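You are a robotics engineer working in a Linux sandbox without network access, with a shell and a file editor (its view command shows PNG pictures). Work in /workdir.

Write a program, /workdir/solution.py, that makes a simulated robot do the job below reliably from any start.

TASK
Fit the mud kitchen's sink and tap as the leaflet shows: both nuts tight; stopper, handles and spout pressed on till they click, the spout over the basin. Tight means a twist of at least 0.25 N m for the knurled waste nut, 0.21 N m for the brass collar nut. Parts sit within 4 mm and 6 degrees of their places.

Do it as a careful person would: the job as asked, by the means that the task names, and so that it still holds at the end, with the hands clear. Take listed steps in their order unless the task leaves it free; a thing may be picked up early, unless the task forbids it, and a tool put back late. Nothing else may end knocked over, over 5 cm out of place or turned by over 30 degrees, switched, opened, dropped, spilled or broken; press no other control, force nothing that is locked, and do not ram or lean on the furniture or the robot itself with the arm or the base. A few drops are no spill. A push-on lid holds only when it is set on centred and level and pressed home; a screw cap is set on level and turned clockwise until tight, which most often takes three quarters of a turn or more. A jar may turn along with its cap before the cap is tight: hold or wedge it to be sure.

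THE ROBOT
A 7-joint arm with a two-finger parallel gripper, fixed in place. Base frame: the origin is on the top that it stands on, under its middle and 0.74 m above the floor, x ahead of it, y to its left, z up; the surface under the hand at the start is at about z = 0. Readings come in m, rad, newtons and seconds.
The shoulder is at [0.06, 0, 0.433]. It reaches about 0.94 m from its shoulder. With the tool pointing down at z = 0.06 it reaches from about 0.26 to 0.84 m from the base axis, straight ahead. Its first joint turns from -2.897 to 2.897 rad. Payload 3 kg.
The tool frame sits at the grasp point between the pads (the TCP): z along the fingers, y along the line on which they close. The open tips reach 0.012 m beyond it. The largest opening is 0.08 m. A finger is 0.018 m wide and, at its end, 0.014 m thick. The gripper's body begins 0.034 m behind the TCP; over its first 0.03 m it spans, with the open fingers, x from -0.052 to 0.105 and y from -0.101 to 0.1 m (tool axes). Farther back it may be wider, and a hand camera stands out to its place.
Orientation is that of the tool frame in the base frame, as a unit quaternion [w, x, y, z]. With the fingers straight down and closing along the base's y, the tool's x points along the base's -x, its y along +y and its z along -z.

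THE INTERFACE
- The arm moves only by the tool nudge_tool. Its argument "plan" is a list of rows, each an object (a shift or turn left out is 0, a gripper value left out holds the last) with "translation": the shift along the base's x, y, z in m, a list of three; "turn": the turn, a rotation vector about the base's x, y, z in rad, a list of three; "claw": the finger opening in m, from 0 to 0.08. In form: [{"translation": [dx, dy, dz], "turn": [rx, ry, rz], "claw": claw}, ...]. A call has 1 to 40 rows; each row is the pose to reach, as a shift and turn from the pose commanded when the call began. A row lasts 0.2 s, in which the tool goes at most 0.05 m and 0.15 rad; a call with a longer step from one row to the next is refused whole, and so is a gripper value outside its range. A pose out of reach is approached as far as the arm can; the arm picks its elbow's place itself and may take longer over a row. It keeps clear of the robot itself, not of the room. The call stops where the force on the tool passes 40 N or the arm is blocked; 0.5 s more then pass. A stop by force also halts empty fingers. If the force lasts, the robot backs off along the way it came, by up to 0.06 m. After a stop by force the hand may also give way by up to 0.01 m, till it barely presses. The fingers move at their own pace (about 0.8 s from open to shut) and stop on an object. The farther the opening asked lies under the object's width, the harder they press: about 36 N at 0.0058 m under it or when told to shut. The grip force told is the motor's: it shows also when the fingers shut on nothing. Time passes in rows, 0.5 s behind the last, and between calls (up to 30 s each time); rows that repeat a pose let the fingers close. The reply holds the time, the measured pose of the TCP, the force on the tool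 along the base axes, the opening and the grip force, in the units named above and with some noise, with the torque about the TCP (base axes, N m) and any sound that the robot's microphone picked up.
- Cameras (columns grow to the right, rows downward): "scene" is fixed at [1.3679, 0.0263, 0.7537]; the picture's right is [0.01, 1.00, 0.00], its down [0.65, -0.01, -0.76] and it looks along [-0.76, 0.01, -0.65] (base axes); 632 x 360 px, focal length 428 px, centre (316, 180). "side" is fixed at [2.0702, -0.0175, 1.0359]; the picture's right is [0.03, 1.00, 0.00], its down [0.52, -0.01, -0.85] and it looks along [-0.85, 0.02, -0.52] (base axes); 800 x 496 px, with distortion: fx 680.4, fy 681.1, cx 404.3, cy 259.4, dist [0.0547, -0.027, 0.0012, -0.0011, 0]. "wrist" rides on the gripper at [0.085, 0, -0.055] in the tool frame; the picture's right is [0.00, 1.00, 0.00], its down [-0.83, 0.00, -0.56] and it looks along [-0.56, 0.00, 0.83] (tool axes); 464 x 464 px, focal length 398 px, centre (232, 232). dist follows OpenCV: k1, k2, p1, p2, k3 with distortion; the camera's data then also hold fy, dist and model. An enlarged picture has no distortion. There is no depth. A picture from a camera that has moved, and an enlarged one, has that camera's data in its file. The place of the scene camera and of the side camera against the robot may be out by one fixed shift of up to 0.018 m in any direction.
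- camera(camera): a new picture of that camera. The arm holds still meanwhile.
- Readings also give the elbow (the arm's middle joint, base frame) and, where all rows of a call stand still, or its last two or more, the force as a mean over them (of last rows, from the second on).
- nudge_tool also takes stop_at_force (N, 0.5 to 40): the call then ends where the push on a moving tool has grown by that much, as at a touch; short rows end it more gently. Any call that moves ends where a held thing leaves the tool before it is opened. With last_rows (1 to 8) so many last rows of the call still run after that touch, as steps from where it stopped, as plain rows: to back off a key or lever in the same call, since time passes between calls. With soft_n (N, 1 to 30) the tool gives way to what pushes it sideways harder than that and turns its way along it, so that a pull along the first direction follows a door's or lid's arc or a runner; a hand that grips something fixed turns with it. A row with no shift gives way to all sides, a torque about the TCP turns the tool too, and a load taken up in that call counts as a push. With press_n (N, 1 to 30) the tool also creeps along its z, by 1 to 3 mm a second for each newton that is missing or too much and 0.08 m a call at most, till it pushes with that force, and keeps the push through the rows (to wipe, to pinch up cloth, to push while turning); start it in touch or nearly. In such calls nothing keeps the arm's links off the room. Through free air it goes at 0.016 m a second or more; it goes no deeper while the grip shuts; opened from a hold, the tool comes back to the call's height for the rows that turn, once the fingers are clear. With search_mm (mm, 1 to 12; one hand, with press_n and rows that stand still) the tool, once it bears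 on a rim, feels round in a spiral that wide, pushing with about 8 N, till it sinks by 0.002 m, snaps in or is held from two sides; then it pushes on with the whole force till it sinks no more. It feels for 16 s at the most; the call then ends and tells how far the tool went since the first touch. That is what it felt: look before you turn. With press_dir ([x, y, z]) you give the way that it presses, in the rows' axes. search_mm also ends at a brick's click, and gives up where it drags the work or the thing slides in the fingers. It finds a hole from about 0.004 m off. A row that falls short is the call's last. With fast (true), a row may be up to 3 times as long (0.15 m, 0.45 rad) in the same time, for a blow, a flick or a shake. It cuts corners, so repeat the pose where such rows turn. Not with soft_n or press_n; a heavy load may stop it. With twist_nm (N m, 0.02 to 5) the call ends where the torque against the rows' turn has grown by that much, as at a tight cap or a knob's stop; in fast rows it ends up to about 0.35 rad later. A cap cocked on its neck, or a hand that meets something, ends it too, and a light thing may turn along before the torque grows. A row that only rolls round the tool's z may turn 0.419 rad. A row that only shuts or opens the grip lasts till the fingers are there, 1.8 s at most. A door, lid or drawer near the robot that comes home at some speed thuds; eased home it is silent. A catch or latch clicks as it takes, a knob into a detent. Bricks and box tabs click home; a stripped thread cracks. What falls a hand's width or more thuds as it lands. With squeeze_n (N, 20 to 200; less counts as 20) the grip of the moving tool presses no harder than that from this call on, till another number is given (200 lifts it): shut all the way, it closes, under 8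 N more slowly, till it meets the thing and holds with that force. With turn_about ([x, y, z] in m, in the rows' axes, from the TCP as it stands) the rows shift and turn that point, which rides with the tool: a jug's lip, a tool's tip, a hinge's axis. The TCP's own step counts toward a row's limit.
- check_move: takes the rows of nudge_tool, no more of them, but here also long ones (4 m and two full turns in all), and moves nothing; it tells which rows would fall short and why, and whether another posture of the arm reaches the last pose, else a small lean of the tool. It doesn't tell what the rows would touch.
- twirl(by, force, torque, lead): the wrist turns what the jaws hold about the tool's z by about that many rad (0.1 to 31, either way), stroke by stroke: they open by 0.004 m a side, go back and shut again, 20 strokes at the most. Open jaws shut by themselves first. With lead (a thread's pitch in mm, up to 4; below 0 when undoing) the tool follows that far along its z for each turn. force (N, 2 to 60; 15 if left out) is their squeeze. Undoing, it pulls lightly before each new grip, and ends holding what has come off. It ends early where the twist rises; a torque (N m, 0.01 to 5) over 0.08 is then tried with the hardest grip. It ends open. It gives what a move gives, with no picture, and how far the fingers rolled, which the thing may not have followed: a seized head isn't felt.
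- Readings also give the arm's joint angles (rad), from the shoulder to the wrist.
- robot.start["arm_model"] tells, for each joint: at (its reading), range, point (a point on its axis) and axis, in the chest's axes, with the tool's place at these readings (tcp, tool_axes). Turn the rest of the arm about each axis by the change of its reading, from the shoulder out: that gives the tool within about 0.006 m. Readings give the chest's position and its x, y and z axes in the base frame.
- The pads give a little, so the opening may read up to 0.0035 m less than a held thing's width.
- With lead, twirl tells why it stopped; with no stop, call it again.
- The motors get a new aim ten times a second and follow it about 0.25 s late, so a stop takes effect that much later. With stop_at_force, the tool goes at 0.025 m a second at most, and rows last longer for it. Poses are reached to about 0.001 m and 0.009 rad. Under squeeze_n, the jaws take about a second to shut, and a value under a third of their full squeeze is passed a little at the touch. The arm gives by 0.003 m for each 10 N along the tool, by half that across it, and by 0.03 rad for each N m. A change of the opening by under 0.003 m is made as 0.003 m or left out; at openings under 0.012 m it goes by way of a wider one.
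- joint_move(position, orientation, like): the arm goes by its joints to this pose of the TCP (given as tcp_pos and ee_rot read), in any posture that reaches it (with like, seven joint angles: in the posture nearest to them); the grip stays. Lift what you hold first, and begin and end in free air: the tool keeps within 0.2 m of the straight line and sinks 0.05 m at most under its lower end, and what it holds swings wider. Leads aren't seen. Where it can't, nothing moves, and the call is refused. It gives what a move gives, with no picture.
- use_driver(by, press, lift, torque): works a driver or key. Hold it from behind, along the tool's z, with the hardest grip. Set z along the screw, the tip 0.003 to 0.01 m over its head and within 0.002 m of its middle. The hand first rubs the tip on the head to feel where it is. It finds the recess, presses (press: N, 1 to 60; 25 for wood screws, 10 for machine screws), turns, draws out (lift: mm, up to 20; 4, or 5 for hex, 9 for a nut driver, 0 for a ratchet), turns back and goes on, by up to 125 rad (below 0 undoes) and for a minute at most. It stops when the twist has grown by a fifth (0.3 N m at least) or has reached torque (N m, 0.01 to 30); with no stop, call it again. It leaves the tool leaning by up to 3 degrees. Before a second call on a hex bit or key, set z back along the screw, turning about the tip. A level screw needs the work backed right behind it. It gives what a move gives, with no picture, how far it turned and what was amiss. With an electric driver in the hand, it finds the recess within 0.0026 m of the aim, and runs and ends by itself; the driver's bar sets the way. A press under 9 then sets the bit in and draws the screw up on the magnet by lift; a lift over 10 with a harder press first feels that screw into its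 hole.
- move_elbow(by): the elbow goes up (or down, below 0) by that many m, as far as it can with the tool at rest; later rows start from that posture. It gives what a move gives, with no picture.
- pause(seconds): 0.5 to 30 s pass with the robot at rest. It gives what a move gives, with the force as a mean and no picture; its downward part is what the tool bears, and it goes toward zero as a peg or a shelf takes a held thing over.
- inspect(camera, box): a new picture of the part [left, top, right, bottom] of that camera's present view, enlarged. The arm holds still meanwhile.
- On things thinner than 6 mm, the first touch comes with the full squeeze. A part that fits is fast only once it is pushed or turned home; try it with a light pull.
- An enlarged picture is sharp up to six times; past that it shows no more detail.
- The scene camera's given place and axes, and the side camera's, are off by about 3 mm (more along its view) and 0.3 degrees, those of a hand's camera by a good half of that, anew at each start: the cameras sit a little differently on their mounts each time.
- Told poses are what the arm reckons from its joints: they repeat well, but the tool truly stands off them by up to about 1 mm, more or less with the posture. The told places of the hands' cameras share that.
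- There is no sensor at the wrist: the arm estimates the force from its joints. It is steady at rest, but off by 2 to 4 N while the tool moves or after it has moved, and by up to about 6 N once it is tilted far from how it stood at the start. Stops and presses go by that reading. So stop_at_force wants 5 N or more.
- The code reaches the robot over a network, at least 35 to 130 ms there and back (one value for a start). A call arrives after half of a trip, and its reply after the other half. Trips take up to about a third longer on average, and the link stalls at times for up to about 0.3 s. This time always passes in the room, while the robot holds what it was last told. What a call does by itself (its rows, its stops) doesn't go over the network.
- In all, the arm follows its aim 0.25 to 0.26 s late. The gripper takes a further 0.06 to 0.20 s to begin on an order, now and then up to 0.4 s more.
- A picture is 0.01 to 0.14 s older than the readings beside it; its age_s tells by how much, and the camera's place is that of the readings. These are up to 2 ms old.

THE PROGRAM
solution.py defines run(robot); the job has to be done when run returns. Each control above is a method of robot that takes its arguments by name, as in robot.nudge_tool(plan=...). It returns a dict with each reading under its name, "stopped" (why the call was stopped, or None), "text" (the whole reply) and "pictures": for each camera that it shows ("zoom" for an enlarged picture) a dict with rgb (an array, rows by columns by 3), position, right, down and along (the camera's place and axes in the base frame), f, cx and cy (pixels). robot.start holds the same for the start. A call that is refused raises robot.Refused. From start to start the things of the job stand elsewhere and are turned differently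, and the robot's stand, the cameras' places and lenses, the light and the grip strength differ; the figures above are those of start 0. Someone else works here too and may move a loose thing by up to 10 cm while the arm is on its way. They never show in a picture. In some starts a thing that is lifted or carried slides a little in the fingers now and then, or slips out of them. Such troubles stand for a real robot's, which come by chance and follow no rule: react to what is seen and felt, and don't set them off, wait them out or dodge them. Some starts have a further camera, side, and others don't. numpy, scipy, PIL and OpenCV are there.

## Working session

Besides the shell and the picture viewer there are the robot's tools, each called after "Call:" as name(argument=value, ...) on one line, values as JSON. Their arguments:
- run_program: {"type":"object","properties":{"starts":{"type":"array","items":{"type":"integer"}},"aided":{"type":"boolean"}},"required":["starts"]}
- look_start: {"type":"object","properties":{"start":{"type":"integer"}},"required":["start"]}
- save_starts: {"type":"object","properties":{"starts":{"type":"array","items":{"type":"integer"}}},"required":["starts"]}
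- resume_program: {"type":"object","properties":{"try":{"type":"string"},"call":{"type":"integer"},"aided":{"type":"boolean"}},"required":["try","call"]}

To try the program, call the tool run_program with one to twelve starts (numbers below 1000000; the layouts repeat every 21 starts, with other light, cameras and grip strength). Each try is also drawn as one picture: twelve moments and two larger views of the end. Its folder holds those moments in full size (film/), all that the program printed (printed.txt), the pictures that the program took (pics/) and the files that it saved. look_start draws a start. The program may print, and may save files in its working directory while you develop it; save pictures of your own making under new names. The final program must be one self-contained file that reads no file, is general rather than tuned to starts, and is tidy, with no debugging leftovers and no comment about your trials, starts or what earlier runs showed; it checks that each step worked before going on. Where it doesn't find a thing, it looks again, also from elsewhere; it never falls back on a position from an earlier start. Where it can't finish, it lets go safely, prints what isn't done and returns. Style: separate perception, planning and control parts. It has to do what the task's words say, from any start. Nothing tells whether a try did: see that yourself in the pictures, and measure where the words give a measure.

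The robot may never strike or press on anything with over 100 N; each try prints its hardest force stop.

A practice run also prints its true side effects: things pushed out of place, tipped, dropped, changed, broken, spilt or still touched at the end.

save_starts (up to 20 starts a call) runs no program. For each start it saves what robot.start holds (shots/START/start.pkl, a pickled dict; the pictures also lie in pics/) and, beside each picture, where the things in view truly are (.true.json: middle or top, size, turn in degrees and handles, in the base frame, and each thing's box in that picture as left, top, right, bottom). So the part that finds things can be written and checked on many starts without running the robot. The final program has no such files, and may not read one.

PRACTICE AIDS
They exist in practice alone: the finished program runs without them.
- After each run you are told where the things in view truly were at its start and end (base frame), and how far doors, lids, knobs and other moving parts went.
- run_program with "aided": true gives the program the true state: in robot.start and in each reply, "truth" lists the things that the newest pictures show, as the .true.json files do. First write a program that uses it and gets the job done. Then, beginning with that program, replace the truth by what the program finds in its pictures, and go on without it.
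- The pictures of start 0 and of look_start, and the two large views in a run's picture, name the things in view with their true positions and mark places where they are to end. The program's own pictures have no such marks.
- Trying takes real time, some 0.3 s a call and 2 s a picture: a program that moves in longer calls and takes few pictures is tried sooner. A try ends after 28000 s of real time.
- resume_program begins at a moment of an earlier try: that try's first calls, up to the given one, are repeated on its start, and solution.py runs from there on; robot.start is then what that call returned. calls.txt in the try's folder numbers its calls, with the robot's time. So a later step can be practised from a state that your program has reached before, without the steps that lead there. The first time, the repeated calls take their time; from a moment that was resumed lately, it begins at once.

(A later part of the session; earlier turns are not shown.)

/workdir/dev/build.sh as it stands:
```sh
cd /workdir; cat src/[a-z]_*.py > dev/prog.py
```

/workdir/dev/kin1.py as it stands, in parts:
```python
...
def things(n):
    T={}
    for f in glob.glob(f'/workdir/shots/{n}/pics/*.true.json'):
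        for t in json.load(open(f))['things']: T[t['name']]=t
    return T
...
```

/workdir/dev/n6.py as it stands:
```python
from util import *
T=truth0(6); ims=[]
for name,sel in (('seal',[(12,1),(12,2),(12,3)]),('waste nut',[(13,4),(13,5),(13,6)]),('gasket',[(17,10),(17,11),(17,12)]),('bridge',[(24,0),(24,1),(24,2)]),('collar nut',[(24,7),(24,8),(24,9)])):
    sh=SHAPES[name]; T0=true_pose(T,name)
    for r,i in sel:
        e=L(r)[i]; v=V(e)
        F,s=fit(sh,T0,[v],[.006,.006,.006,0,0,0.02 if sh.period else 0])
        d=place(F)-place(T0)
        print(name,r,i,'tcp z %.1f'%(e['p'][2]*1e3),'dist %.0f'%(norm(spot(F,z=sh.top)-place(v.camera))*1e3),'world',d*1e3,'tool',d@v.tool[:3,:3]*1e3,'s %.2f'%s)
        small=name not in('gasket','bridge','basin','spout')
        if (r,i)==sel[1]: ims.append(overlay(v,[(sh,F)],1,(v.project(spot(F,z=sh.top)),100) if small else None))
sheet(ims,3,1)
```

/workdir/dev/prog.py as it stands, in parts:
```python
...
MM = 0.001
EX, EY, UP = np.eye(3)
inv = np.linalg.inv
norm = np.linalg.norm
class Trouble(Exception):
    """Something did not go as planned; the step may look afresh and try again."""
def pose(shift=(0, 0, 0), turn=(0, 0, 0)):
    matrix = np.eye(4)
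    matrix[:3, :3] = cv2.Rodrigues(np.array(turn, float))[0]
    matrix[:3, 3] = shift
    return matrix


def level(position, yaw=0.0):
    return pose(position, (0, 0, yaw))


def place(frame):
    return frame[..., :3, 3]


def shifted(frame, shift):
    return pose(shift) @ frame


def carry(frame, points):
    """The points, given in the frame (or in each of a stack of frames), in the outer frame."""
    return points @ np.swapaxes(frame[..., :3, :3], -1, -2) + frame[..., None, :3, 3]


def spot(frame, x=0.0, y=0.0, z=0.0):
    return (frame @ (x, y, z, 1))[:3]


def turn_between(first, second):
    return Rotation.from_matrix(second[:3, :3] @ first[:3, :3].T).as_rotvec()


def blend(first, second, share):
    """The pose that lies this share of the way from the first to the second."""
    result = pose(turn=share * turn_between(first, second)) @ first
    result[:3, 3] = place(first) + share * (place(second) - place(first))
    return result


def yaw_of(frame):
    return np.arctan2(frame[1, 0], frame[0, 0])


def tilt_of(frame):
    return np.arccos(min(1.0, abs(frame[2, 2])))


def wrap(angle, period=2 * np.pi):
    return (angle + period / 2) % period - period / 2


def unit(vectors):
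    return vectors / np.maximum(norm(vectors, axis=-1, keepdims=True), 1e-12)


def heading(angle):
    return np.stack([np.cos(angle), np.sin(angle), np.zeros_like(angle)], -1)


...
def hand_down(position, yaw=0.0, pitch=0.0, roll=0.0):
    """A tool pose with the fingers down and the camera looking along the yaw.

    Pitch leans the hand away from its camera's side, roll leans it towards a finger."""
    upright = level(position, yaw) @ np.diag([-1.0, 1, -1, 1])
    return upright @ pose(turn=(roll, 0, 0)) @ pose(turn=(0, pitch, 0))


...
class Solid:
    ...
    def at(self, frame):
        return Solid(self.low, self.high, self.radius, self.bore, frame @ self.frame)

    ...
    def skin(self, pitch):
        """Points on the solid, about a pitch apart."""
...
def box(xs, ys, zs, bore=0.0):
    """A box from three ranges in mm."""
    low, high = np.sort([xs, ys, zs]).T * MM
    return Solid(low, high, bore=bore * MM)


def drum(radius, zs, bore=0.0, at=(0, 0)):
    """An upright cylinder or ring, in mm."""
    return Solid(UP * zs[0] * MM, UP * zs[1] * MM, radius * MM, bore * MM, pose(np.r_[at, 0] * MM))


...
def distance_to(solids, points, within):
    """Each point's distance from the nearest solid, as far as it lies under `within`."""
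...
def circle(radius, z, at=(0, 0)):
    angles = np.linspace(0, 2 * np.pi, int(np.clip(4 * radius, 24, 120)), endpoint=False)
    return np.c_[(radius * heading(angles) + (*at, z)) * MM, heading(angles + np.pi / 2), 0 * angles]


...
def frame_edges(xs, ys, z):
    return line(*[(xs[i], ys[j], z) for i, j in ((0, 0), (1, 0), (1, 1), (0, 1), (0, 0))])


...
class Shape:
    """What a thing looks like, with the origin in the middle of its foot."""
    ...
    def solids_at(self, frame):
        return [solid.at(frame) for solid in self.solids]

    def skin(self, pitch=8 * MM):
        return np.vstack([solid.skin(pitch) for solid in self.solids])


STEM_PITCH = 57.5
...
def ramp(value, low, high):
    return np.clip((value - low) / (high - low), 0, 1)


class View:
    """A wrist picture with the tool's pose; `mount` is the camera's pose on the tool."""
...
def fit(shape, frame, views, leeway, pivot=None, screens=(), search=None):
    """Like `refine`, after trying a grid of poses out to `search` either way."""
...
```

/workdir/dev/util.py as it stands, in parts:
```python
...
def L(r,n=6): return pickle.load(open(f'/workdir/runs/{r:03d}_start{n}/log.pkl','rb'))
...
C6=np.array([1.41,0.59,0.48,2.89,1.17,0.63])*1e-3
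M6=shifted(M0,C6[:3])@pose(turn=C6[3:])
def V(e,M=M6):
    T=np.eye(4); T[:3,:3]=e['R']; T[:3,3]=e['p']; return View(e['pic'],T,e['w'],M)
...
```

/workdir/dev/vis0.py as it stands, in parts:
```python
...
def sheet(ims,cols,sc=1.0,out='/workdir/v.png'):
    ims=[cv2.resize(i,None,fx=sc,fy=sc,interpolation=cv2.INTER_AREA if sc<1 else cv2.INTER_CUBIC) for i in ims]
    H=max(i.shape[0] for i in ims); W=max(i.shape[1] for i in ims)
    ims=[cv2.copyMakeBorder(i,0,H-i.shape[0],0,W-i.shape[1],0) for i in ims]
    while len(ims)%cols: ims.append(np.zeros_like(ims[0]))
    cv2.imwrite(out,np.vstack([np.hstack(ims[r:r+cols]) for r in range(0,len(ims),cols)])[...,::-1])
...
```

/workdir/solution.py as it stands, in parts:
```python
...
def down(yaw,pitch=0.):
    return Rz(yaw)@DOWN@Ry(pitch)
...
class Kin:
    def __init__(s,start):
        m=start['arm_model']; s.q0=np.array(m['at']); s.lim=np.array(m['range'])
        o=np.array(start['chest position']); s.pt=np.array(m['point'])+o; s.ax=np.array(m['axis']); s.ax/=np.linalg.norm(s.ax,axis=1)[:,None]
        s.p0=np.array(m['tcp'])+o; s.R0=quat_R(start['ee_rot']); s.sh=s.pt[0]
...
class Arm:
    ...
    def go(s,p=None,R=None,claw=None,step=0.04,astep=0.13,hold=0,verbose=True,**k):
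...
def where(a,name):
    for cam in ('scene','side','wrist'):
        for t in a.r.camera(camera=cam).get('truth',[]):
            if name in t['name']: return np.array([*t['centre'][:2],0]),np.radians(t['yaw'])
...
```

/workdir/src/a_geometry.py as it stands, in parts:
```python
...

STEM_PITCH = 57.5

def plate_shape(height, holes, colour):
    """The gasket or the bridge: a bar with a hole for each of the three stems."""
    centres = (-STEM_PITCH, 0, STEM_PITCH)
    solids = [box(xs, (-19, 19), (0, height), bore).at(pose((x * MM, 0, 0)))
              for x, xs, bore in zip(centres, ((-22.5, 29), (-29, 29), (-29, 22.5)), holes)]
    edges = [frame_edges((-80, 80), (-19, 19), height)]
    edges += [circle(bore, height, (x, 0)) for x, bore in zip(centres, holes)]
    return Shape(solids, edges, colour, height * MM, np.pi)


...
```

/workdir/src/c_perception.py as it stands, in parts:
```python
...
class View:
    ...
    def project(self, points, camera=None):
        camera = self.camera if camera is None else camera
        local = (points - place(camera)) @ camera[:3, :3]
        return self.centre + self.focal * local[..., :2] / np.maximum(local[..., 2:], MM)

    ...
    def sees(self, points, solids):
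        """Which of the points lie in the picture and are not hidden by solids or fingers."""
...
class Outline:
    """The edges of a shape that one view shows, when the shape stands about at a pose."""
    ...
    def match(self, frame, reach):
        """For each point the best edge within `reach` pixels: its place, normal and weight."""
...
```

View /workdir/v.png

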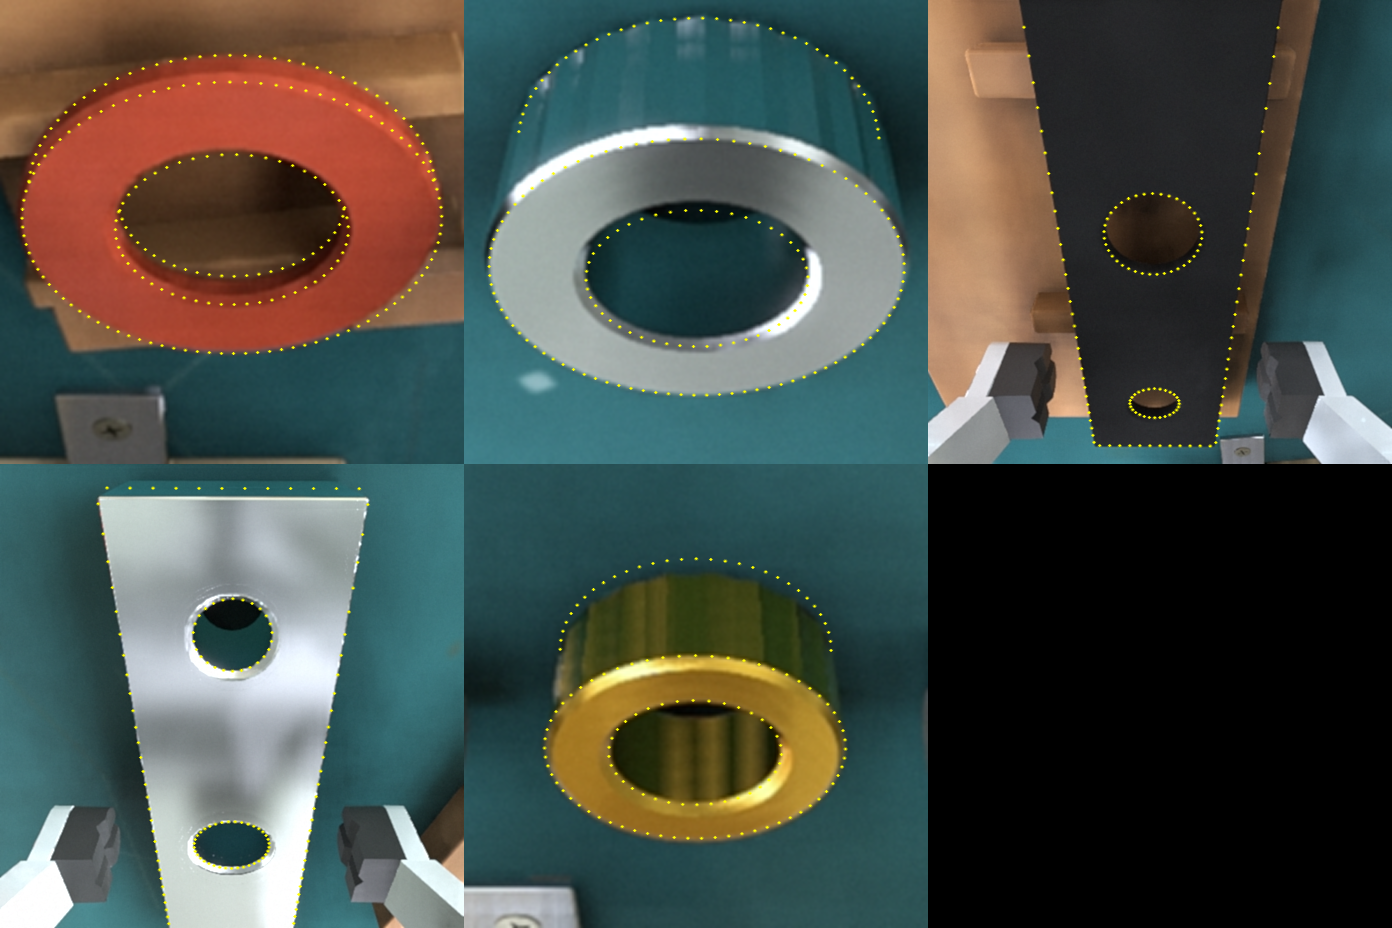

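```bash
cd /workdir; cat > src/b_world.py <<'E'


# The worktop's frame: the origin is on the table under the drain, x points to the front
# and y to the side of the blue dot.
DECK = 0.0935
STEM_LINE = -134.7
DOTS = {"red": -99.1, "blue": 99.1}
DOT_RADIUS = 7.85

WORKTOP = Shape(
    [box((-172, 104), (-158, 158), (75, 93.5), bore=81.3), box((-172, 104), (-158, 158), (0, 75), bore=100),
     drum(25.5, (0, 35.5)), drum(12, (35.5, 50.5)),
     drum(9, (93.5, 134), at=(STEM_LINE, 0)), drum(6, (134, 150), at=(STEM_LINE, 0))]
    + [drum(r, zs, at=(STEM_LINE, y)) for y in (-STEM_PITCH, STEM_PITCH)
       for r, zs in ((6, (93.5, 123.5)), (4, (123.5, 133)))],
    [circle(DOT_RADIUS, 93.5, (STEM_LINE, y)) for y in DOTS.values()] + [circle(81.3, 93.5)])

TABLE = box((-2000, 2000), (-2000, 2000), (-50, 0))
ROBOT_STAND = [box((-210, 140), (-130, 220), (68, 100)), drum(85, (0, 520), at=(60, 0)),
               drum(38, (0, 1200), at=(-170, 170))]

# The hand, in the tool's frame: body, counterweight, camera with its arm, flange, cable.
HAND = [box((-19, 19), (-102, 102), (-106, -34)), box((-52, -19), (-16, 16), (-82, -46)),
        box((75, 111), (-18, 18), (-85, -49)), box((19, 75), (-12, 12), (-100, -70)),
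        drum(90, (-150, -112)), box((-15, 15), (60, 107), (-128, -85))]


def finger_solids(opening):
    """The two fingers in the tool's frame."""
    half = opening / MM / 2
    return [box((-wide, wide), (side * (half + inner), side * (half + outer)), zs) for side in (-1, 1)
            for wide, inner, outer, zs in ((9.5, 0, 14.5, (-7, 12)), (10, 3, 20, (-22, -7)),
                                           (10.5, 3, 25.5, (-35, -22)))]
E
cat > src/e_planning.py <<'E'


# ======================================================================================
# Planning
# ======================================================================================

class Kinematics:
    """The arm's joints, for whole stacks of postures. The elbow is always planned upright."""

    def __init__(self, start):
        model = start["arm_model"]
        chest = np.array(start["chest position"])
        self.zero, self.limits = np.array(model["at"]), np.array(model["range"])
        self.points, self.axes = np.array(model["point"]) + chest, unit(np.array(model["axis"]))
        self.tool = tool_pose(start)
        self.shoulder = self.points[0]

    def forward(self, joints):
        """The tool's poses, and each joint's axis and a point on it."""
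        turn, shift = np.tile(np.eye(3), (len(joints), 1, 1)), np.zeros((len(joints), 3))
        axes, points = [], []
        for axis, point, angle in zip(self.axes, self.points, (joints - self.zero).T):
            axes.append(turn @ axis)
            points.append(turn @ point + shift)
            turn = turn @ Rotation.from_rotvec(np.outer(angle, axis)).as_matrix()
            shift = points[-1] - turn @ point
        frames = np.tile(np.eye(4), (len(joints), 1, 1))
        frames[:, :3, :3], frames[:, :3, 3] = turn, shift
        return frames @ self.tool, np.stack(axes, 1), np.stack(points, 1)

    def azimuth(self, points):
        return np.arctan2(points[..., 1] - self.shoulder[1], points[..., 0] - self.shoulder[0])

    def solve(self, tools):
        """Joints for each tool pose, and how far they stay from their ends (below 0: out of reach)."""
        tools = np.asarray(tools)
        azimuth = self.azimuth(place(tools) - 0.21 * tools[:, :3, 2])
        middle = self.limits[6].mean()
        roll = middle + wrap(azimuth - np.arctan2(-tools[:, 0, 1], tools[:, 1, 1]) - middle)
        joints = np.c_[azimuth, np.tile([0.4, 0, 2.0, 0, 0.8], (len(tools), 1)), roll]
        for _ in range(30):
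            reached, axes, points = self.forward(joints)
            turn = Rotation.from_matrix(tools[:, :3, :3] @ np.swapaxes(reached[:, :3, :3], 1, 2)).as_rotvec()
            error = np.c_[place(tools) - place(reached), turn]
            if np.abs(error).max() < 1e-4:
                break
            slopes = np.concatenate([np.cross(axes, place(reached)[:, None] - points), axes], 2)
            slopes[:, 2] = 0
            step = slopes @ np.linalg.solve(np.swapaxes(slopes, 1, 2) @ slopes + 2e-4 * np.eye(6), error[..., None])
            joints += step[..., 0] / np.maximum(1, np.abs(step).max(1) / 0.4)
        joints[:, 6] = middle + wrap(joints[:, 6] - middle)
        slack = np.minimum(joints - self.limits[:, 0], self.limits[:, 1] - joints)
        slack[:, 3] = np.minimum(slack[:, 3], joints[:, 3] - STRAIGHTEST_ELBOW)
        return joints, np.where(np.abs(error).max(1) < 5e-4, slack.min(1), -1.0)

    def link_balls(self, joints):
        """Middles of balls of LINK_RADIUS that cover the forearm and the wrist."""
        tools, axes, points = self.forward(joints)
        elbow, wrist, across = points[:, 3], points[:, 5], axes[:, 5]
        balls = [wrist + share * (elbow - wrist) + side * across
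                 for share in (0, 0.15, 0.3, 0.45) for side in (-0.005, 0.07)]
        balls += [wrist + share * (elbow - wrist) for share in (0.6, 0.8, 1)]
        balls += [place(tools) - back * tools[:, :3, 2] for back in (0.17, 0.21, 0.24)]
        return np.stack(balls, 1)


def tool_pose(reading):
    w, x, y, z = reading["ee_rot"]
    return pose(reading["tcp_pos"], Rotation.from_quat([x, y, z, w]).as_rotvec())


STRAIGHTEST_ELBOW = 0.75
LINK_RADIUS = 0.06
JOINT_SLACK = 0.06
FAR = 0.08                # clearances beyond this are not told apart
PATH_CLEARANCE = 0.02
HAND_SKIN = np.vstack([solid.skin(10 * MM) for solid in HAND])
NO_LOAD = np.zeros((0, 3))


def hand_skin(opening, load=NO_LOAD):
    return np.vstack([HAND_SKIN, load] + [solid.skin(5 * MM) for solid in finger_solids(opening)])


class Planner:
    def __init__(self, start):
        self.arm = Kinematics(start)

    def clearance(self, joints, skin, solids):
        """For each posture, the gap between the solids and the hand's skin or the arm."""
        tools = self.arm.forward(joints)[0]
        hand = distance_to(list(solids) + ROBOT_STAND, carry(tools, skin), FAR).min(1)
        links = distance_to(solids, self.arm.link_balls(joints), FAR + LINK_RADIUS).min(1)
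        return np.minimum(hand, links - LINK_RADIUS)

    def via(self, tool, height):
        """Joints that hold the tool at the height, as nearly over its place as they can."""
        outward = heading(self.arm.azimuth(place(tool)))
        rise = max(0, height - tool[2, 3]) * UP
        shifts = sorted(np.arange(-0.24, 0.25, 0.02), key=abs)
        joints, slack = self.arm.solve([shifted(tool, rise + shift * outward) for shift in shifts])
        return joints[np.argmax(np.minimum(slack, 0.15))]

    def route(self, start, goal, skin, solids):
        """Tool poses from start to goal, with their clearances, over the lowest way that is free."""
        ends, slack = self.arm.solve([start, goal])
        if slack[1] < 0:
            raise Trouble("a place is out of reach")
        gaps = self.clearance(ends, skin, solids)
        lowest = min(start[2, 3], goal[2, 3])
        best = None
        for height in [None] + list(np.arange(lowest + 0.03, 0.52, 0.035)):
            stations = ends if height is None else [ends[0], self.via(start, height), self.via(goal, height), ends[1]]
            joints = np.vstack([np.linspace(a, b, 2 + int(np.abs(b - a).max() / 0.03))[:-1]
                                for a, b in zip(stations, stations[1:])] + [ends[1]])
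            tools = self.arm.forward(joints)[0]
            gap = self.clearance(joints, skin, solids)
            needed = np.min([g - MM + 0.15 * norm(place(tools) - place(end), axis=1)
                             for g, end in zip(gaps, (start, goal))], axis=0).clip(max=PATH_CLEARANCE)
            spare = (gap - needed).min()
            if best is None or spare > best[0]:
                best = spare, gap.min(), tools, gap
            if spare >= 0:
                break
        spare, least, tools, gap = best
        if spare < 0 and least < min(5 * MM, gaps.min() - MM):
            raise Trouble("no way is free")
        tools[-1] = goal
        return tools, gap

    def choose(self, options, skin, solids, gap=6 * MM, keep=40):
        """Ranks options (cost, tool poses); those out of reach or nearer to the solids than the
        gap are left out. Returns (cost, index) pairs, the best first."""
        counts = np.cumsum([0] + [len(tools) for _, tools in options])
        joints, slack = self.arm.solve([tool for _, tools in options for tool in tools])
        slack = np.minimum.reduceat(slack, counts[:-1])
        costs = np.array([cost for cost, _ in options]) + 2 * ramp(slack, 0.3, 0) ** 2
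        ranking = []
        for index in np.argsort(costs):
            if len(ranking) >= keep or (ranking and costs[index] > min(ranking)[0]):
                break
            if slack[index] >= JOINT_SLACK:
                least = self.clearance(joints[counts[index]:counts[index + 1]], skin, solids).min()
                if least >= gap:
                    ranking.append((costs[index] + ramp(least, gap + 0.015, gap), index))
        return sorted(ranking)

    def effort(self, start, tools):
        """A small cost for the way that the joints have to go."""
        joints = self.arm.solve([start, *tools])[0]
        return 0.1 * np.abs(joints[1:] - joints[0]).max(1)

    def viewpoint(self, start, mount, target, distance, solids, bearing=None, slant=0.0):
        """A tool pose whose camera looks at the target from the distance: if it can, along the
        bearing and slanted that much from straight down."""
        tools, costs = [], []
        camera_tilt = tilt_of(mount)
        for yaw in np.arange(0, 2 * np.pi, np.pi / 8) + (bearing or 0.0):
            for lean in slant + np.array([0, -0.2, 0.2, -0.4, 0.4]):
                tool = hand_down((0, 0, 0), yaw, camera_tilt - lean)
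                camera = tool @ mount
                tools.append(shifted(tool, target - distance * camera[:3, 2] - place(camera)))
                costs.append(3 * abs(lean - slant) + (0 if bearing is None else 1.5 * abs(wrap(yaw - bearing))))
        costs = costs + self.effort(start, tools)
        ranking = self.choose([(c, [t]) for c, t in zip(costs, tools)], hand_skin(0.08), solids, PATH_CLEARANCE)
        if not ranking:
            raise Trouble("no viewpoint is in reach")
        return tools[ranking[0][1]]
E
cat > src/g_control.py <<'E'


# ======================================================================================
# Control
# ======================================================================================

class Hand:
    """The robot's controls, in poses. `aim` is the pose that was last commanded."""

    def __init__(self, robot):
        self.robot = robot
        self.reading = robot.start
        self.aim = self.tool
        picture = robot.start["pictures"]["wrist"]
        axes = Rotation.from_matrix(np.c_[picture["right"], picture["down"], picture["along"]])
        self.mount = inv(self.tool) @ pose(picture["position"], axes.as_rotvec())
        self.clicks = 0

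    @property
    def tool(self):
        return tool_pose(self.reading)

    @property
    def opening(self):
        return self.reading["gripper_width"]

    def call(self, control, **arguments):
        try:
            self.reading = getattr(self.robot, control)(**arguments)
        except self.robot.Refused as refusal:
            raise Trouble(f"{control} was refused: {refusal}") from None
        self.clicks += any(sound in str(self.reading.get("heard", "")) for sound in ("snap", "click"))
        return self.reading["stopped"]

    def look(self):
        self.call("pause", seconds=0.5)
        return View(self.robot.camera(camera="wrist")["pictures"]["wrist"], self.tool, self.opening, self.mount)

    def rows(self, tools, claw=None):
        grip = {} if claw is None else {"claw": float(claw)}
        return [{"translation": (place(tool) - place(self.aim)).tolist(),
                 "turn": turn_between(self.aim, tool).tolist(), **grip} for tool in tools]

    def run(self, tools, claw=None, **options):
        """Runs through the poses, one row each. Returns why it was stopped, if it was."""
        tools = list(tools)
        while tools:
            count = 1
            while count < min(40, len(tools)) and norm(turn_between(self.aim, tools[count])) < 2.6:
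                count += 1
            stopped = self.call("nudge_tool", plan=self.rows(tools[:count], claw), **options)
            self.aim, tools = tools[count - 1], tools[count:]
            if stopped or "out of reach" in self.reading["text"]:
                self.aim = self.tool
                return stopped or "out of reach"
        return None

    def line(self, goal, step, claw=None, **options):
        """Goes straight to the goal, by at most that step in each row."""
        count = max(norm(place(goal) - place(self.aim)) / step, norm(turn_between(self.aim, goal)) / 0.08)
        shares = np.linspace(0, 1, 2 + int(count))[1:]
        return self.run([blend(self.aim, goal, share) for share in shares], claw, **options)

    def glide(self, goal, step=0.015, claw=None):
        """A straight move through air that is known to be free."""
        stopped = self.line(goal, step, claw)
        if stopped:
            raise Trouble(f"a move was stopped: {stopped}")

    def follow(self, tools, gaps):
        """Follows a planned route, the more slowly the nearer it passes things."""
        steps = np.clip(0.008 + 0.45 * gaps, 0.01, 0.04)
        rows, last = [], self.aim
        for tool, ahead, step in zip(tools, tools[1:], steps):
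            if norm(place(ahead) - place(last)) > step or norm(turn_between(last, ahead)) > 3.2 * step:
                rows.append(tool)
                last = tool
        stopped = self.run(rows + [tools[-1]])
        if stopped:
            raise Trouble(f"a move was stopped: {stopped}")

    def jump(self, tool, joints):
        """Goes by the joints, into the given posture."""
        x, y, z, w = Rotation.from_matrix(tool[:3, :3]).as_quat().tolist()
        stopped = self.call("joint_move", position=place(tool).tolist(), orientation=[w, x, y, z],
                            like=joints.tolist())
        self.aim = self.tool if stopped else tool
        if stopped:
            raise Trouble(f"a move was stopped: {stopped}")

    def settle(self, goal):
        """Takes out what is left of the arm's error at the goal."""
        for _ in range(3):
            error = place(goal) - place(self.tool)
            if norm(error) < 0.35 * MM:
                return
            self.run([shifted(self.aim, 0.7 * error.clip(-0.01, 0.01))] * 2)

    def fingers(self, opening):
        self.run([self.aim] * 4, opening)
E
sh dev/build.sh; cat > dev/harness.py <<'E'


import pickle as _pk
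def say(*a):
    with open('say.txt','a') as f: print(*a,file=f)
np.set_printoptions(precision=3,suppress=True,linewidth=220)
class Tap:
    """records every call; replays an earlier record first if given"""
    def __init__(s,robot,replay=None,upto=0):
        s.r=robot; s.Refused=robot.Refused if robot else RuntimeError; s.log=[]; s.old=[]; s.start=robot.start if robot else None
        if replay:
            d=_pk.load(open(replay,'rb')); s.start=d['start']; s.old=d['calls'][:upto]
    def __getattr__(s,name):
        def f(**k):
            n=len(s.log)
            if n<len(s.old):
                nm,k0,r=s.old[n]
                assert nm==name,(n,nm,name)
                k=k0
            else:
                try: r=getattr(s.r,name)(**k)
                except s.Refused as e: r=e
            s.log.append((name,k,r))
            if isinstance(r,Exception): say(n+1,name,'REFUSED',r); raise r
            if 'tcp_pos' in r and name!='pause':
                known=('clock','tcp_pos','ee_rot','wrist_force','moment','gripper_width','grasp_force','joint angles','elbow','chest position','chest axes',"joints allow a turn about the tool's z of",'mean force','stops so far')
                extra=[l[:160] for l in r['text'].split('\n') if l.split(':')[0] not in known]
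                say('  ',n+1,name[:5],len(k.get('plan',[])),{a:b for a,b in k.items() if a not in('plan','like','position','orientation')} or '','t%.0f'%r['clock'],np.round(np.array(r['tcp_pos'])*1e3,1),'F',r['wrist_force'],'w',r['gripper_width'],'q3 %.2f q5 %.2f'%(r['joint angles'][2],r['joint angles'][4]),*extra)
            return r
        return f
    def save(s): _pk.dump(dict(start=s.start,calls=s.log),open('calls.pkl','wb'))
E
cat > dev/e2.py <<'E'
def run(robot):
    tap=Tap(robot); h=Hand(tap); pl=Planner(tap.start)
    W=level((0.4324,-0.3503,0),0.0) if tap.start['tcp_pos'][1]<0 else level((0.5545,0.0565,0),np.pi/4)
    solids=WORKTOP.solids_at(W)+[TABLE,box((-480,-200),(-330,180),(0,270)).at(W)]
    try:
        for tgt,dist,b,sl in [((-80,0),.36,0,0),((-80,0),.36,90,0.5),((-80,0),.34,180,0.55),((-80,0),.34,-90,0.5),((-80,0),.5,-45,0.2),((-100,0),.27,135,0.3),
              ((-135,-70),.17,180,0.6),((-135,-70),.19,90,0.3),((-135,70),.17,180,0.6),((-135,70),.17,-90,0.6),((-135,0),.2,180,0.5),((-135,0),.22,225,0.7),((0,0),.14,180,0.4),((0,0),.14,-90,0.6),((0,0),.14,45,0.3)]:
            g=pl.viewpoint(h.aim,h.mount,spot(W,tgt[0]*MM,tgt[1]*MM,DECK),dist,solids,yaw_of(W)+np.radians(b),sl)
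            h.follow(*pl.route(h.aim,g,hand_skin(0.08),solids)); h.look()
    finally: tap.save()
E
cat dev/prog.py dev/harness.py dev/e2.py > solution.py; cd dev; python - <<'E'
from util import *
for n in (0,5):
  for e in L(27,n)[2:3]:
    v=V(e,M0); 
    F,s=fit(WORKTOP,level((0.555,0.056,0),np.pi/4),[v],[.03,.03,0,0,0,.1]); print(n,place(F)*1e3,np.degrees(yaw_of(F)),s)
print(pickle.load(open('/workdir/shots/0/start.pkl','rb'))['tcp_pos'])
E
```

```text
0 [553.35  59.14   0.  ] 45.03445135200334 0.8350653855405553
5 [551.98  60.79   0.  ] 45.427692081715165 0.668561680697814
[0.357, 0.3476, 0.3149]
```

Call:
run_program(starts=[0,6])

```text
start 0: the program ran to its end; ended at 106 s after 51 calls; force stops 0; side effects: none; picture: runs/029_start0/film.png
truly, at the start (base frame, m): small steel basin middle [0.781, -0.14, 0.031], turned 110.0 degrees; red waste seal middle [0.585, -0.215, 0.018], turned 102.0 degrees; black tap gasket middle [0.225, 0.234, 0.023], turned 144.0 degrees; chrome tap bridge middle [0.345, 0.259, 0.01], turned 130.0 degrees; knurled waste nut middle [0.656, -0.338, 0.009], turned 125.0 degrees; black sink stopper middle [0.641, -0.425, 0.015], turned 119.0 degrees; brass collar nut middle [0.462, 0.253, 0.007], turned 104.0 degrees; red tap handle middle [0.438, 0.324, 0.013], turned 130.0 degrees; blue tap handle middle [0.285, 0.379, 0.013], turned 152.0 degrees; swan neck spout middle [0.149, 0.23, 0.069], turned 54.0 degrees; tap parts board middle [0.197, 0.229, 0.015], turned 144.0 degrees
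truly, at the end (base frame, m): small steel basin middle [0.781, -0.14, 0.031], turned 110.0 degrees; red waste seal middle [0.585, -0.215, 0.018], turned 102.0 degrees; black tap gasket middle [0.225, 0.234, 0.023], turned 144.0 degrees; chrome tap bridge middle [0.345, 0.259, 0.01], turned 130.0 degrees; knurled waste nut middle [0.656, -0.338, 0.009], turned 125.0 degrees; black sink stopper middle [0.641, -0.425, 0.015], turned 119.0 degrees; brass collar nut middle [0.462, 0.253, 0.007], turned 104.0 degrees; red tap handle middle [0.438, 0.324, 0.013], turned 130.0 degrees; blue tap handle middle [0.285, 0.379, 0.013], turned 152.0 degrees; swan neck spout middle [0.149, 0.23, 0.069], turned 54.0 degrees; ribbed seal rest middle [0.585, -0.215, 0.008], turned 102.0 degrees; leaflet middle [0.343, -0.255, 0.133], turned 146.0 degrees; tap parts board middle [0.197, 0.229, 0.015], turned 144.0 degrees

start 6: the program ran to its end; ended at 108 s after 51 calls; force stops 0; side effects: none; picture: runs/029_start6/film.png
truly, at the start (base frame, m): small steel basin middle [0.474, -0.654, 0.031], turned 86.0 degrees; red waste seal middle [0.289, -0.59, 0.018], turned 98.0 degrees; black tap gasket middle [0.292, -0.055, 0.023], turned 82.0 degrees; chrome tap bridge middle [0.396, 0.01, 0.01], turned 95.0 degrees; knurled waste nut middle [0.259, -0.696, 0.009], turned 88.0 degrees; black sink stopper middle [0.333, -0.673, 0.015], turned 124.0 degrees; brass collar nut middle [0.517, -0.129, 0.007], turned 101.0 degrees; red tap handle middle [0.483, -0.052, 0.013], turned 47.0 degrees; blue tap handle middle [0.524, 0.028, 0.013], turned 120.0 degrees; swan neck spout middle [0.252, 0.01, 0.069], turned -8.0 degrees; leaflet middle [0.065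, -0.417, 0.133], turned 100.0 degrees; ribbed seal rest middle [0.289, -0.59, 0.008], turned 98.0 degrees
truly, at the end (base frame, m): small steel basin middle [0.474, -0.654, 0.031], turned 86.0 degrees; red waste seal middle [0.289, -0.59, 0.018], turned 98.0 degrees; black tap gasket middle [0.292, -0.055, 0.023], turned 82.0 degrees; chrome tap bridge middle [0.396, 0.01, 0.01], turned 95.0 degrees; knurled waste nut middle [0.259, -0.696, 0.009], turned 88.0 degrees; black sink stopper middle [0.333, -0.673, 0.015], turned 124.0 degrees; brass collar nut middle [0.517, -0.129, 0.007], turned 101.0 degrees; red tap handle middle [0.483, -0.052, 0.013], turned 47.0 degrees; blue tap handle middle [0.524, 0.028, 0.013], turned 120.0 degrees; swan neck spout middle [0.252, 0.01, 0.069], turned -8.0 degrees; ribbed seal rest middle [0.289, -0.59, 0.008], turned 98.0 degrees; tap parts board middle [0.274, -0.032, 0.015], turned 82.0 degrees; leaflet middle [0.065, -0.417, 0.133], turned 100.0 degrees
```

```bash
cd /workdir; cat runs/029_start0/say.txt | cut -c1-200; cd dev; cat >> util.py <<'E'
def calls(r,n): return pickle.load(open(f'/workdir/runs/{r:03d}_start{n}/calls.pkl','rb'))
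def told_mount(start):
    p=start['pictures']['wrist']; return inv(tool_pose(start))@pose(p['position'],Rotation.from_matrix(np.c_[p['right'],p['down'],p['along']]).as_rotvec())
def views(r,n,M=None):
    d=calls(r,n); out=[]; last=d['start']; M=told_mount(last) if M is None else M
    for i,(name,k,rep) in enumerate(d['calls']):
        if isinstance(rep,Exception): continue
        if 'tcp_pos' in rep: last=rep
        for cam,p in rep.get('pictures',{}).items():
            if cam in('wrist','zoom'): v=View(p,tool_pose(last),last['gripper_width'],M); v.n=i+1; out.append(v)
    return out
E
python - <<'E'
from util import *
sheet([v.rgb for v in views(29,0)],5,0.7)
E
```

```text
   1 nudge 11  t3 [524.5  26.8 360.2] F [-1.5, -0.1, -1.1] w 0.08 q3 -0.26 q5 -0.29
   4 nudge 15  t8 [564.3 -67.9 346.1] F [0.9, 2.0, 0.0] w 0.08 q3 -0.34 q5 -0.11
   7 nudge 12  t12 [587.2  36.8 323.3] F [1.0, -1.3, 0.0] w 0.08 q3 -0.22 q5 0.04
   10 nudge 21  t18 [502.   52.5 331.4] F [1.1, -0.8, -0.6] w 0.08 q3 -0.23 q5 0.02
   11 nudge 16  t21 [438.4  60.3 327.8] F [1.9, -0.7, 1.7] w 0.08 q3 0.00 q5 0.11
   14 nudge 8  t25 [454.5   0.1 499.3] F [-0.3, 0.4, -0.6] w 0.08 q3 -0.13 q5 -0.02
   17 nudge 22  t31 [511.6  -8.8 300.8] F [1.0, 0.1, 1.2] w 0.08 q3 -0.38 q5 -0.06
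   18 nudge 10  t33 [499.8 -15.4 273.4] F [2.6, -0.5, 1.2] w 0.08 q3 -0.46 q5 -0.14
   21 nudge 10  t37 [535.5 -78.1 173.4] F [-0.6, 1.3, 0.7] w 0.08 q3 -0.26 q5 -0.01
   24 nudge 40  t48 [526.6 -65.  236.9] F [0.5, 0.6, -0.1] w 0.08 q3 0.28 q5 -0.70
   25 nudge 2  t49 [518.9 -62.2 192.9] F [0.2, -0.5, -0.7] w 0.08 q3 0.26 q5 -0.76
   28 nudge 40  t59 [466.7  13.4 173.9] F [-0.8, -1.2, 0.2] w 0.08 q3 0.59 q5 -0.67
   29 nudge 19  t63 [441.2  41.3 166.6] F [-0.4, -1.2, -1.0] w 0.08 q3 0.77 q5 -0.67
   32 nudge 1  t65 [441.2  41.4 166.7] F [-0.4, -1.4, -1.0] w 0.08 q3 0.77 q5 -0.67
   35 nudge 9  t69 [495.7 -24.4 199.4] F [0.0, 0.9, -0.6] w 0.08 q3 0.78 q5 -0.43
   38 nudge 35  t79 [418.  -13.5 336.5] F [0.3, 1.2, 1.6] w 0.08 q3 0.67 q5 0.44
   39 nudge 27  t84 [462.8 -13.5 335.1] F [-0.3, 0.4, 0.3] w 0.08 q3 1.14 q5 0.84
   40 nudge 8  t87 [469.6 -13.9 223. ] F [1.6, 0.2, 0.9] w 0.08 q3 1.68 q5 1.09
   43 nudge 5  t90 [542.6  44.1 150.6] F [-0.4, 0.4, 1.0] w 0.08 q3 2.12 q5 1.48
   46 nudge 31  t98 [557.9  53.  153.4] F [-0.7, -0.5, 0.0] w 0.08 q3 2.15 q5 1.11
   49 nudge 30  t105 [554.1  78.9 149.3] F [-0.1, -1.0, -0.6] w 0.08 q3 2.33 q5 0.41
```

View /workdir/v.png

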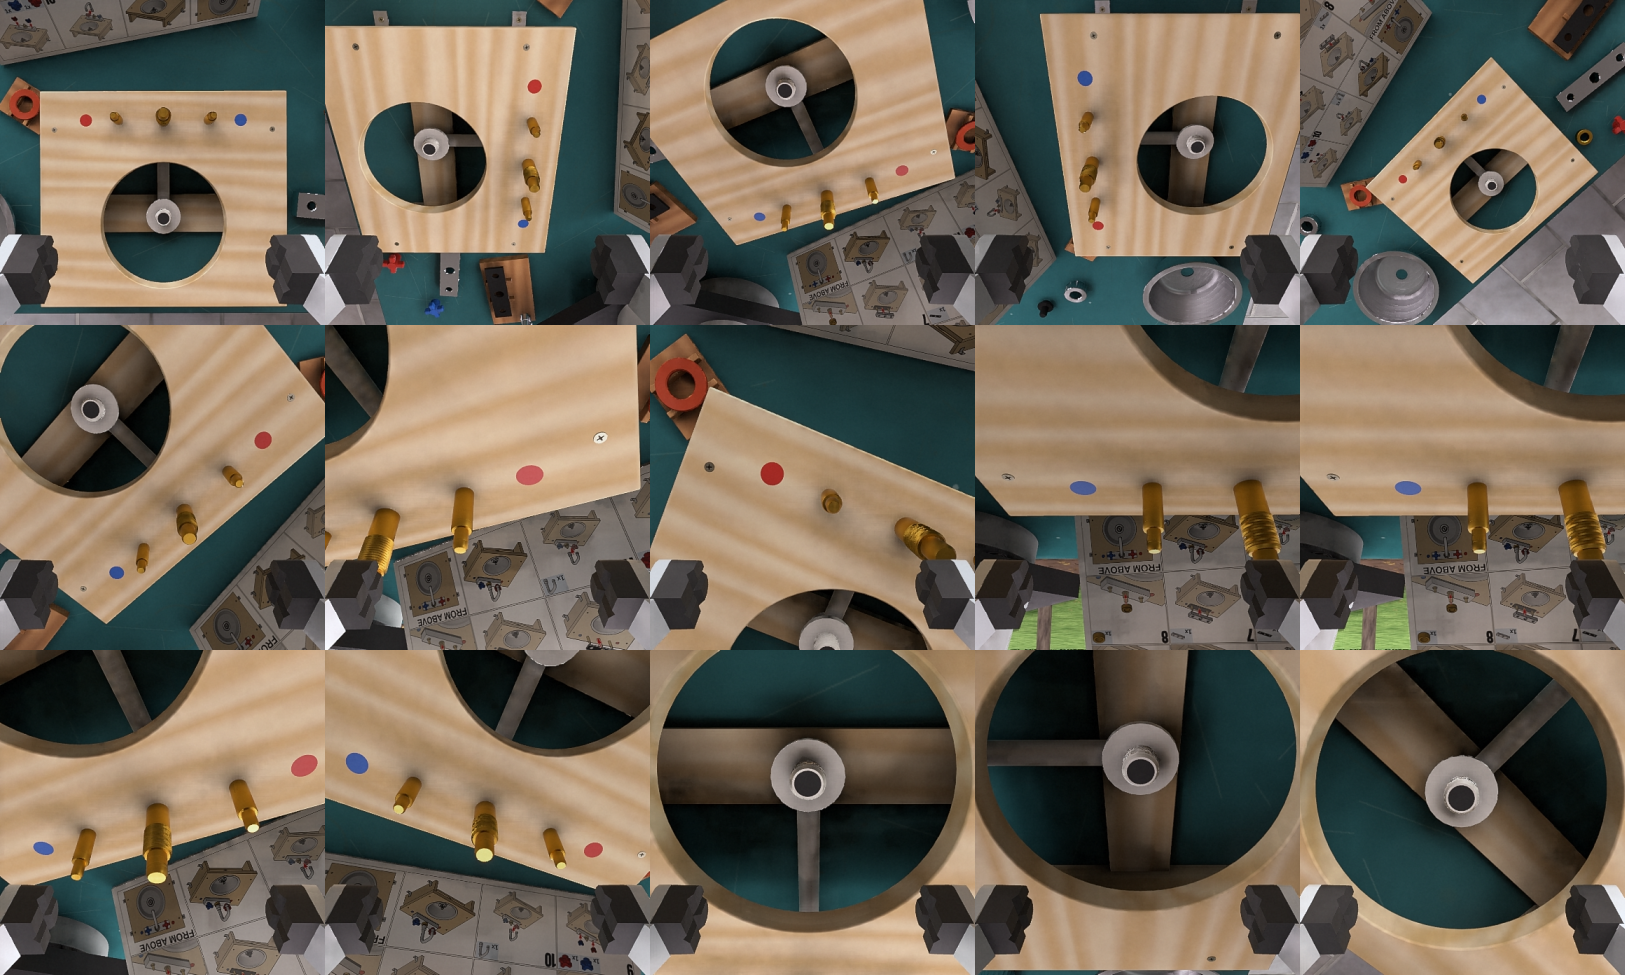

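```bash
cd /workdir/dev; cat > n7.py <<'E'
from util import *
G0=dict(line=-134.7,dot=99.1,dr=7.85,cut=81.3,dz=50.7,ddr=8.66,fz=35.5,fr=25.5,sp=57.5,sz=133,sr=3.3,cz=150,cr=5,back=-172,front=104,side=158,sl=-134.7)
names=list(G0)
def circ(r,z,at,n):
    a=np.linspace(0,2*np.pi,n,endpoint=False); return np.c_[(r*heading(a)+(*at,z))*MM,heading(a+np.pi/2),0*a]
def edges(g):
    return [circ(g['dr'],93.5,(g['line'],s*g['dot']),32) for s in(-1,1)]+[circ(g['cut'],93.5,(0,0),100),circ(g['ddr'],g['dz'],(0,0),32),circ(g['fr'],g['fz'],(0,0),40),
      circ(g['cr'],g['cz'],(g['sl'],0),16)]+[circ(g['sr'],g['sz'],(g['sl'],s*g['sp']),12) for s in(-1,1)]+[line((g['sl'],s*g['sp'],98),(g['sl'],s*g['sp'],120),tube=6) for s in (-1,1)]+[frame_edges((g['back'],g['front']),(-g['side'],g['side']),93.5)]
for n,W in ((0,level((0.5533,0.059,0),np.pi/4)),(6,level((0.4324,-0.3503,0),0))):
    Vs=views(29,n); M=told_mount(calls(29,n)['start'])
    W,s=fit(WORKTOP,W,Vs[:1],[.01,.01,0,0,0,.03])
    x=np.r_[np.zeros(12),list(G0.values())]
    def un(x): return M@pose(x[:3]*MM,x[3:6]*MM),W@pose(x[6:9]*MM,x[9:12]*MM),dict(zip(names,x[12:]))
    for reach in (10,6,4,3,2,2):
        Mx,Wx,g=un(x); obs=[]
        rows=np.vstack(edges(g)); 
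        for v in Vs:
            v.camera=v.tool@Mx
            side=rows[:,6:]*unit(np.cross(rows[:,3:6],rows[:,:3]-place(inv(Wx)@v.camera))); both=rows[:,6]>0
            idx=np.r_[np.arange(len(rows)),np.flatnonzero(both)]; off=np.vstack([side,-side[both]])
            sol=[box((-170,102),(-156,156),(75,93.3),bore=84).at(Wx),drum(11.5,(35.5,50)).at(Wx)]+[drum(r,z,at=(g['sl'],y)).at(Wx) for r,z,y in ((9,(93.5,134),0),(5.5,(93,148),0),(5.5,(93.5,123),g['sp']),(5.5,(93.5,123),-g['sp']))]
            seen=v.sees(carry(Wx,rows[idx,:3]+off),sol)
            o=Outline.__new__(Outline); o.view=v; o.points=(rows[idx,:3]+off)[seen]; o.ways=rows[idx,3:6][seen]
            obs.append((v,idx[seen],off[seen],*o.match(Wx,reach)))
        def res(x):
            Mx,Wx,g=un(x); P=np.vstack(edges(g))[:,:3]
            return np.concatenate([((v.project(carry(Wx,P[i]+off),v.tool@Mx)-t)*nn).sum(1)*w for v,i,off,t,nn,w in obs])
        r=least_squares(res,x,loss='cauchy',f_scale=reach/4); x=r.x
    print(n,'mount',x[:6],'W',x[6:12],place(un(x)[1])*1e3,'med %.2f'%np.median(np.abs(r.fun)))
    print({k:round(float(v),2) for k,v in un(x)[2].items()})
    np.save(f'mount{n}.npy',un(x)[0]); np.save(f'W{n}.npy',un(x)[1])
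    k=0; out=[]
    for v,i,*_ in obs: out.append(np.median(np.abs(r.fun[k:k+len(i)]))); k+=len(i)
    print(np.array(out))
E
python n7.py
```

```text
0 mount [ 0.46 -0.07 -1.23 -0.13  1.11 -0.79] W [ 0.47  1.14  0.02  0.25 -0.17 -0.03] [554.31  59.19   0.02] med 0.31
{'line': -136.04, 'dot': 100.26, 'dr': 7.83, 'cut': 81.59, 'dz': 51.13, 'ddr': 8.44, 'fz': 35.43, 'fr': 25.97, 'sp': 58.1, 'sz': 134.16, 'sr': 3.13, 'cz': 151.01, 'cr': 5.13, 'back': -173.76, 'front': 105.79, 'side': 159.91, 'sl': -135.9}
[0.23 0.34 0.26 0.23 0.28 0.32 0.36 0.51 0.35 0.35 0.32 0.36 0.47 0.52 0.69]
6 mount [ 1.64 -2.11 -3.99  1.1   1.68  2.5 ] W [-2.65  2.05  0.52  0.36 -3.11 -2.96] [ 433.5  -350.09    0.52] med 0.38
{'line': -135.91, 'dot': 100.16, 'dr': 7.61, 'cut': 81.5, 'dz': 50.42, 'ddr': 8.18, 'fz': 34.79, 'fr': 26.2, 'sp': 58.07, 'sz': 130.1, 'sr': 4.23, 'cz': 150.83, 'cr': 5.34, 'back': -174.12, 'front': 105.8, 'side': 160.18, 'sl': -135.77}
[0.3  0.45 0.29 0.36 0.41 0.35 0.6  0.33 0.45 0.41 0.42 0.4  0.38 0.5  0.55]
```

```bash
cd /workdir; python - <<'E'
import re
s=open('src/a_geometry.py').read()
s=s.replace('STEM_PITCH = 57.5','STEM_PITCH = 58').replace('((-22.5, 29), (-29, 29), (-29, 22.5))','((-22, 29), (-29, 29), (-29, 22))')
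open('src/a_geometry.py','w').write(s)
s=open('src/b_world.py').read()
a=s.index('DECK ='); b=s.index('TABLE =')
s=s[:a]+'''DECK = 94
STEM_LINE = -136
DOTS = {"red": -100, "blue": 100}
DOT_RADIUS = 7.8
DECK_X, DECK_Y = (-174, 106), (-160, 160)
STEMS = (-STEM_PITCH, STEM_PITCH)

WORKTOP = Shape(
    [box(DECK_X, DECK_Y, (76, DECK), bore=81.5), box(DECK_X, DECK_Y, (0, 76), bore=100),
     drum(26, (0, 35.5)), drum(12, (35.5, 51)), drum(8, (DECK, 116), at=(STEM_LINE, 0)),
     drum(9, (116, 135), at=(STEM_LINE, 0)), drum(6, (135, 151), at=(STEM_LINE, 0))]
    + [drum(r, zs, at=(STEM_LINE, y)) for y in STEMS for r, zs in ((6, (DECK, 124)), (4, (124, 134)))],
    [circle(DOT_RADIUS, DECK, (STEM_LINE, y)) for y in DOTS.values()]
    + [line((STEM_LINE, y, 98), (STEM_LINE, y, 121), tube=6) for y in STEMS]
    + [circle(81.5, DECK), circle(26, 35.5), frame_edges(DECK_X, DECK_Y, DECK)])

'''+s[b:]
open('src/b_world.py','w').write(s)
s=open('dev/util.py').read()
s=s.replace("M6=shifted(M0,C6[:3])@pose(turn=C6[3:])","M6=np.load('/workdir/dev/mount6.npy')")
open('dev/util.py','w').write(s)
E
sh dev/build.sh; cd dev; sed -i "s/('collar nut',\[(24,7),(24,8),(24,9)\]))/('collar nut',[(24,7),(24,8),(24,9)]),('red handle',[(25,0),(25,1),(25,2)]),('blue handle',[(25,7),(25,8),(25,9)]),('stopper',[(17,1),(17,2),(17,3)]))/; s/T0=true_pose(T,name)/T0=true_pose(T,name)\n    if name=='stopper': T0=level([*L(17)[2]['p'][:2],0])/; s/sheet(ims,3,1)/sheet(ims,4,1)/; s/.006,.006,.006/.004,.004,.003/" n6.py; python n6.py
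```

```text
seal 12 1 tcp z 67.6 dist 139 world [-0.52  0.3  -1.88] tool [-0.31  0.52  1.88] s 0.78
seal 12 2 tcp z 28.6 dist 112 world [-0.81  0.96 -1.62] tool [-0.96  0.81  1.62] s 0.67
seal 12 3 tcp z 28.9 dist 112 world [-0.49  1.02 -1.53] tool [-1.03  0.5   1.53] s 0.64
waste nut 13 4 tcp z 58.5 dist 130 world [-1.01  2.09  0.94] tool [ 2.29 -0.41 -0.93] s 0.85
waste nut 13 5 tcp z 21.0 dist 108 world [-0.28 -0.62 -0.72] tool [-0.53 -0.44  0.72] s 0.75
waste nut 13 6 tcp z 21.1 dist 108 world [ 0.77 -0.29 -0.48] tool [-0.48  0.67  0.49] s 0.73
gasket 17 10 tcp z 59.3 dist 104 world [-0.36 -0.5  -1.25] tool [-0.54 -0.28  1.25] s 0.84
gasket 17 11 tcp z 32.5 dist 81 world [-0.46 -0.23 -0.79] tool [-0.29 -0.42  0.79] s 0.80
gasket 17 12 tcp z 32.3 dist 81 world [-0.2   0.02 -1.17] tool [-0.01 -0.2   1.17] s 0.77
bridge 24 0 tcp z 60.8 dist 133 world [-0.71 -0.97 -0.52] tool [0.9  0.79 0.53] s 0.87
bridge 24 1 tcp z 22.9 dist 107 world [-0.6  -1.3  -0.68] tool [1.24 0.71 0.68] s 0.84
bridge 24 2 tcp z 22.9 dist 107 world [ 0.08 -0.79 -0.81] tool [ 0.79 -0.01  0.81] s 0.82
collar nut 24 7 tcp z 52.2 dist 130 world [-0.12  1.86  0.76] tool [ 1.86 -0.12 -0.76] s 0.83
collar nut 24 8 tcp z 14.2 dist 105 world [0.06 2.21 0.21] tool [ 2.21  0.06 -0.22] s 0.76
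collar nut 24 9 tcp z 14.3 dist 110 world [-0.08 -2.56 -1.99] tool [-2.56 -0.08  1.99] s 0.70
red handle 25 0 tcp z 58.1 dist 130 world [ 1.44 -0.12 -1.91] tool [-1.43 -0.16  1.91] s 0.55
red handle 25 1 tcp z 19.9 dist 100 world [-3.21 -0.05  1.62] tool [ 3.2   0.06 -1.63] s 0.54
red handle 25 2 tcp z 19.8 dist 101 world [-2.77  0.44  1.81] tool [ 2.75  0.53 -1.82] s 0.58
blue handle 25 7 tcp z 57.6 dist 130 world [ 0.74 -0.04 -1.36] tool [-0.74  0.16  1.35] s 0.48
blue handle 25 8 tcp z 20.2 dist 101 world [-2.37  0.79  1.4 ] tool [ 2.5   0.14 -1.39] s 0.47
blue handle 25 9 tcp z 20.2 dist 102 world [-1.63  0.25  1.19] tool [ 1.64 -0.19 -1.18] s 0.55
stopper 17 1 tcp z 65.3 dist 145 world [ 0.56 -1.65 -2.73] tool [-1.72 -0.25  2.73] s 0.60
stopper 17 2 tcp z 26.5 dist 115 world [-0.2  -0.61 -0.77] tool [-0.45 -0.45  0.77] s 0.51
stopper 17 3 tcp z 27.5 dist 117 world [ 1.21 -1.99 -2.  ] tool [-2.32  0.18  2.  ] s 0.63
```

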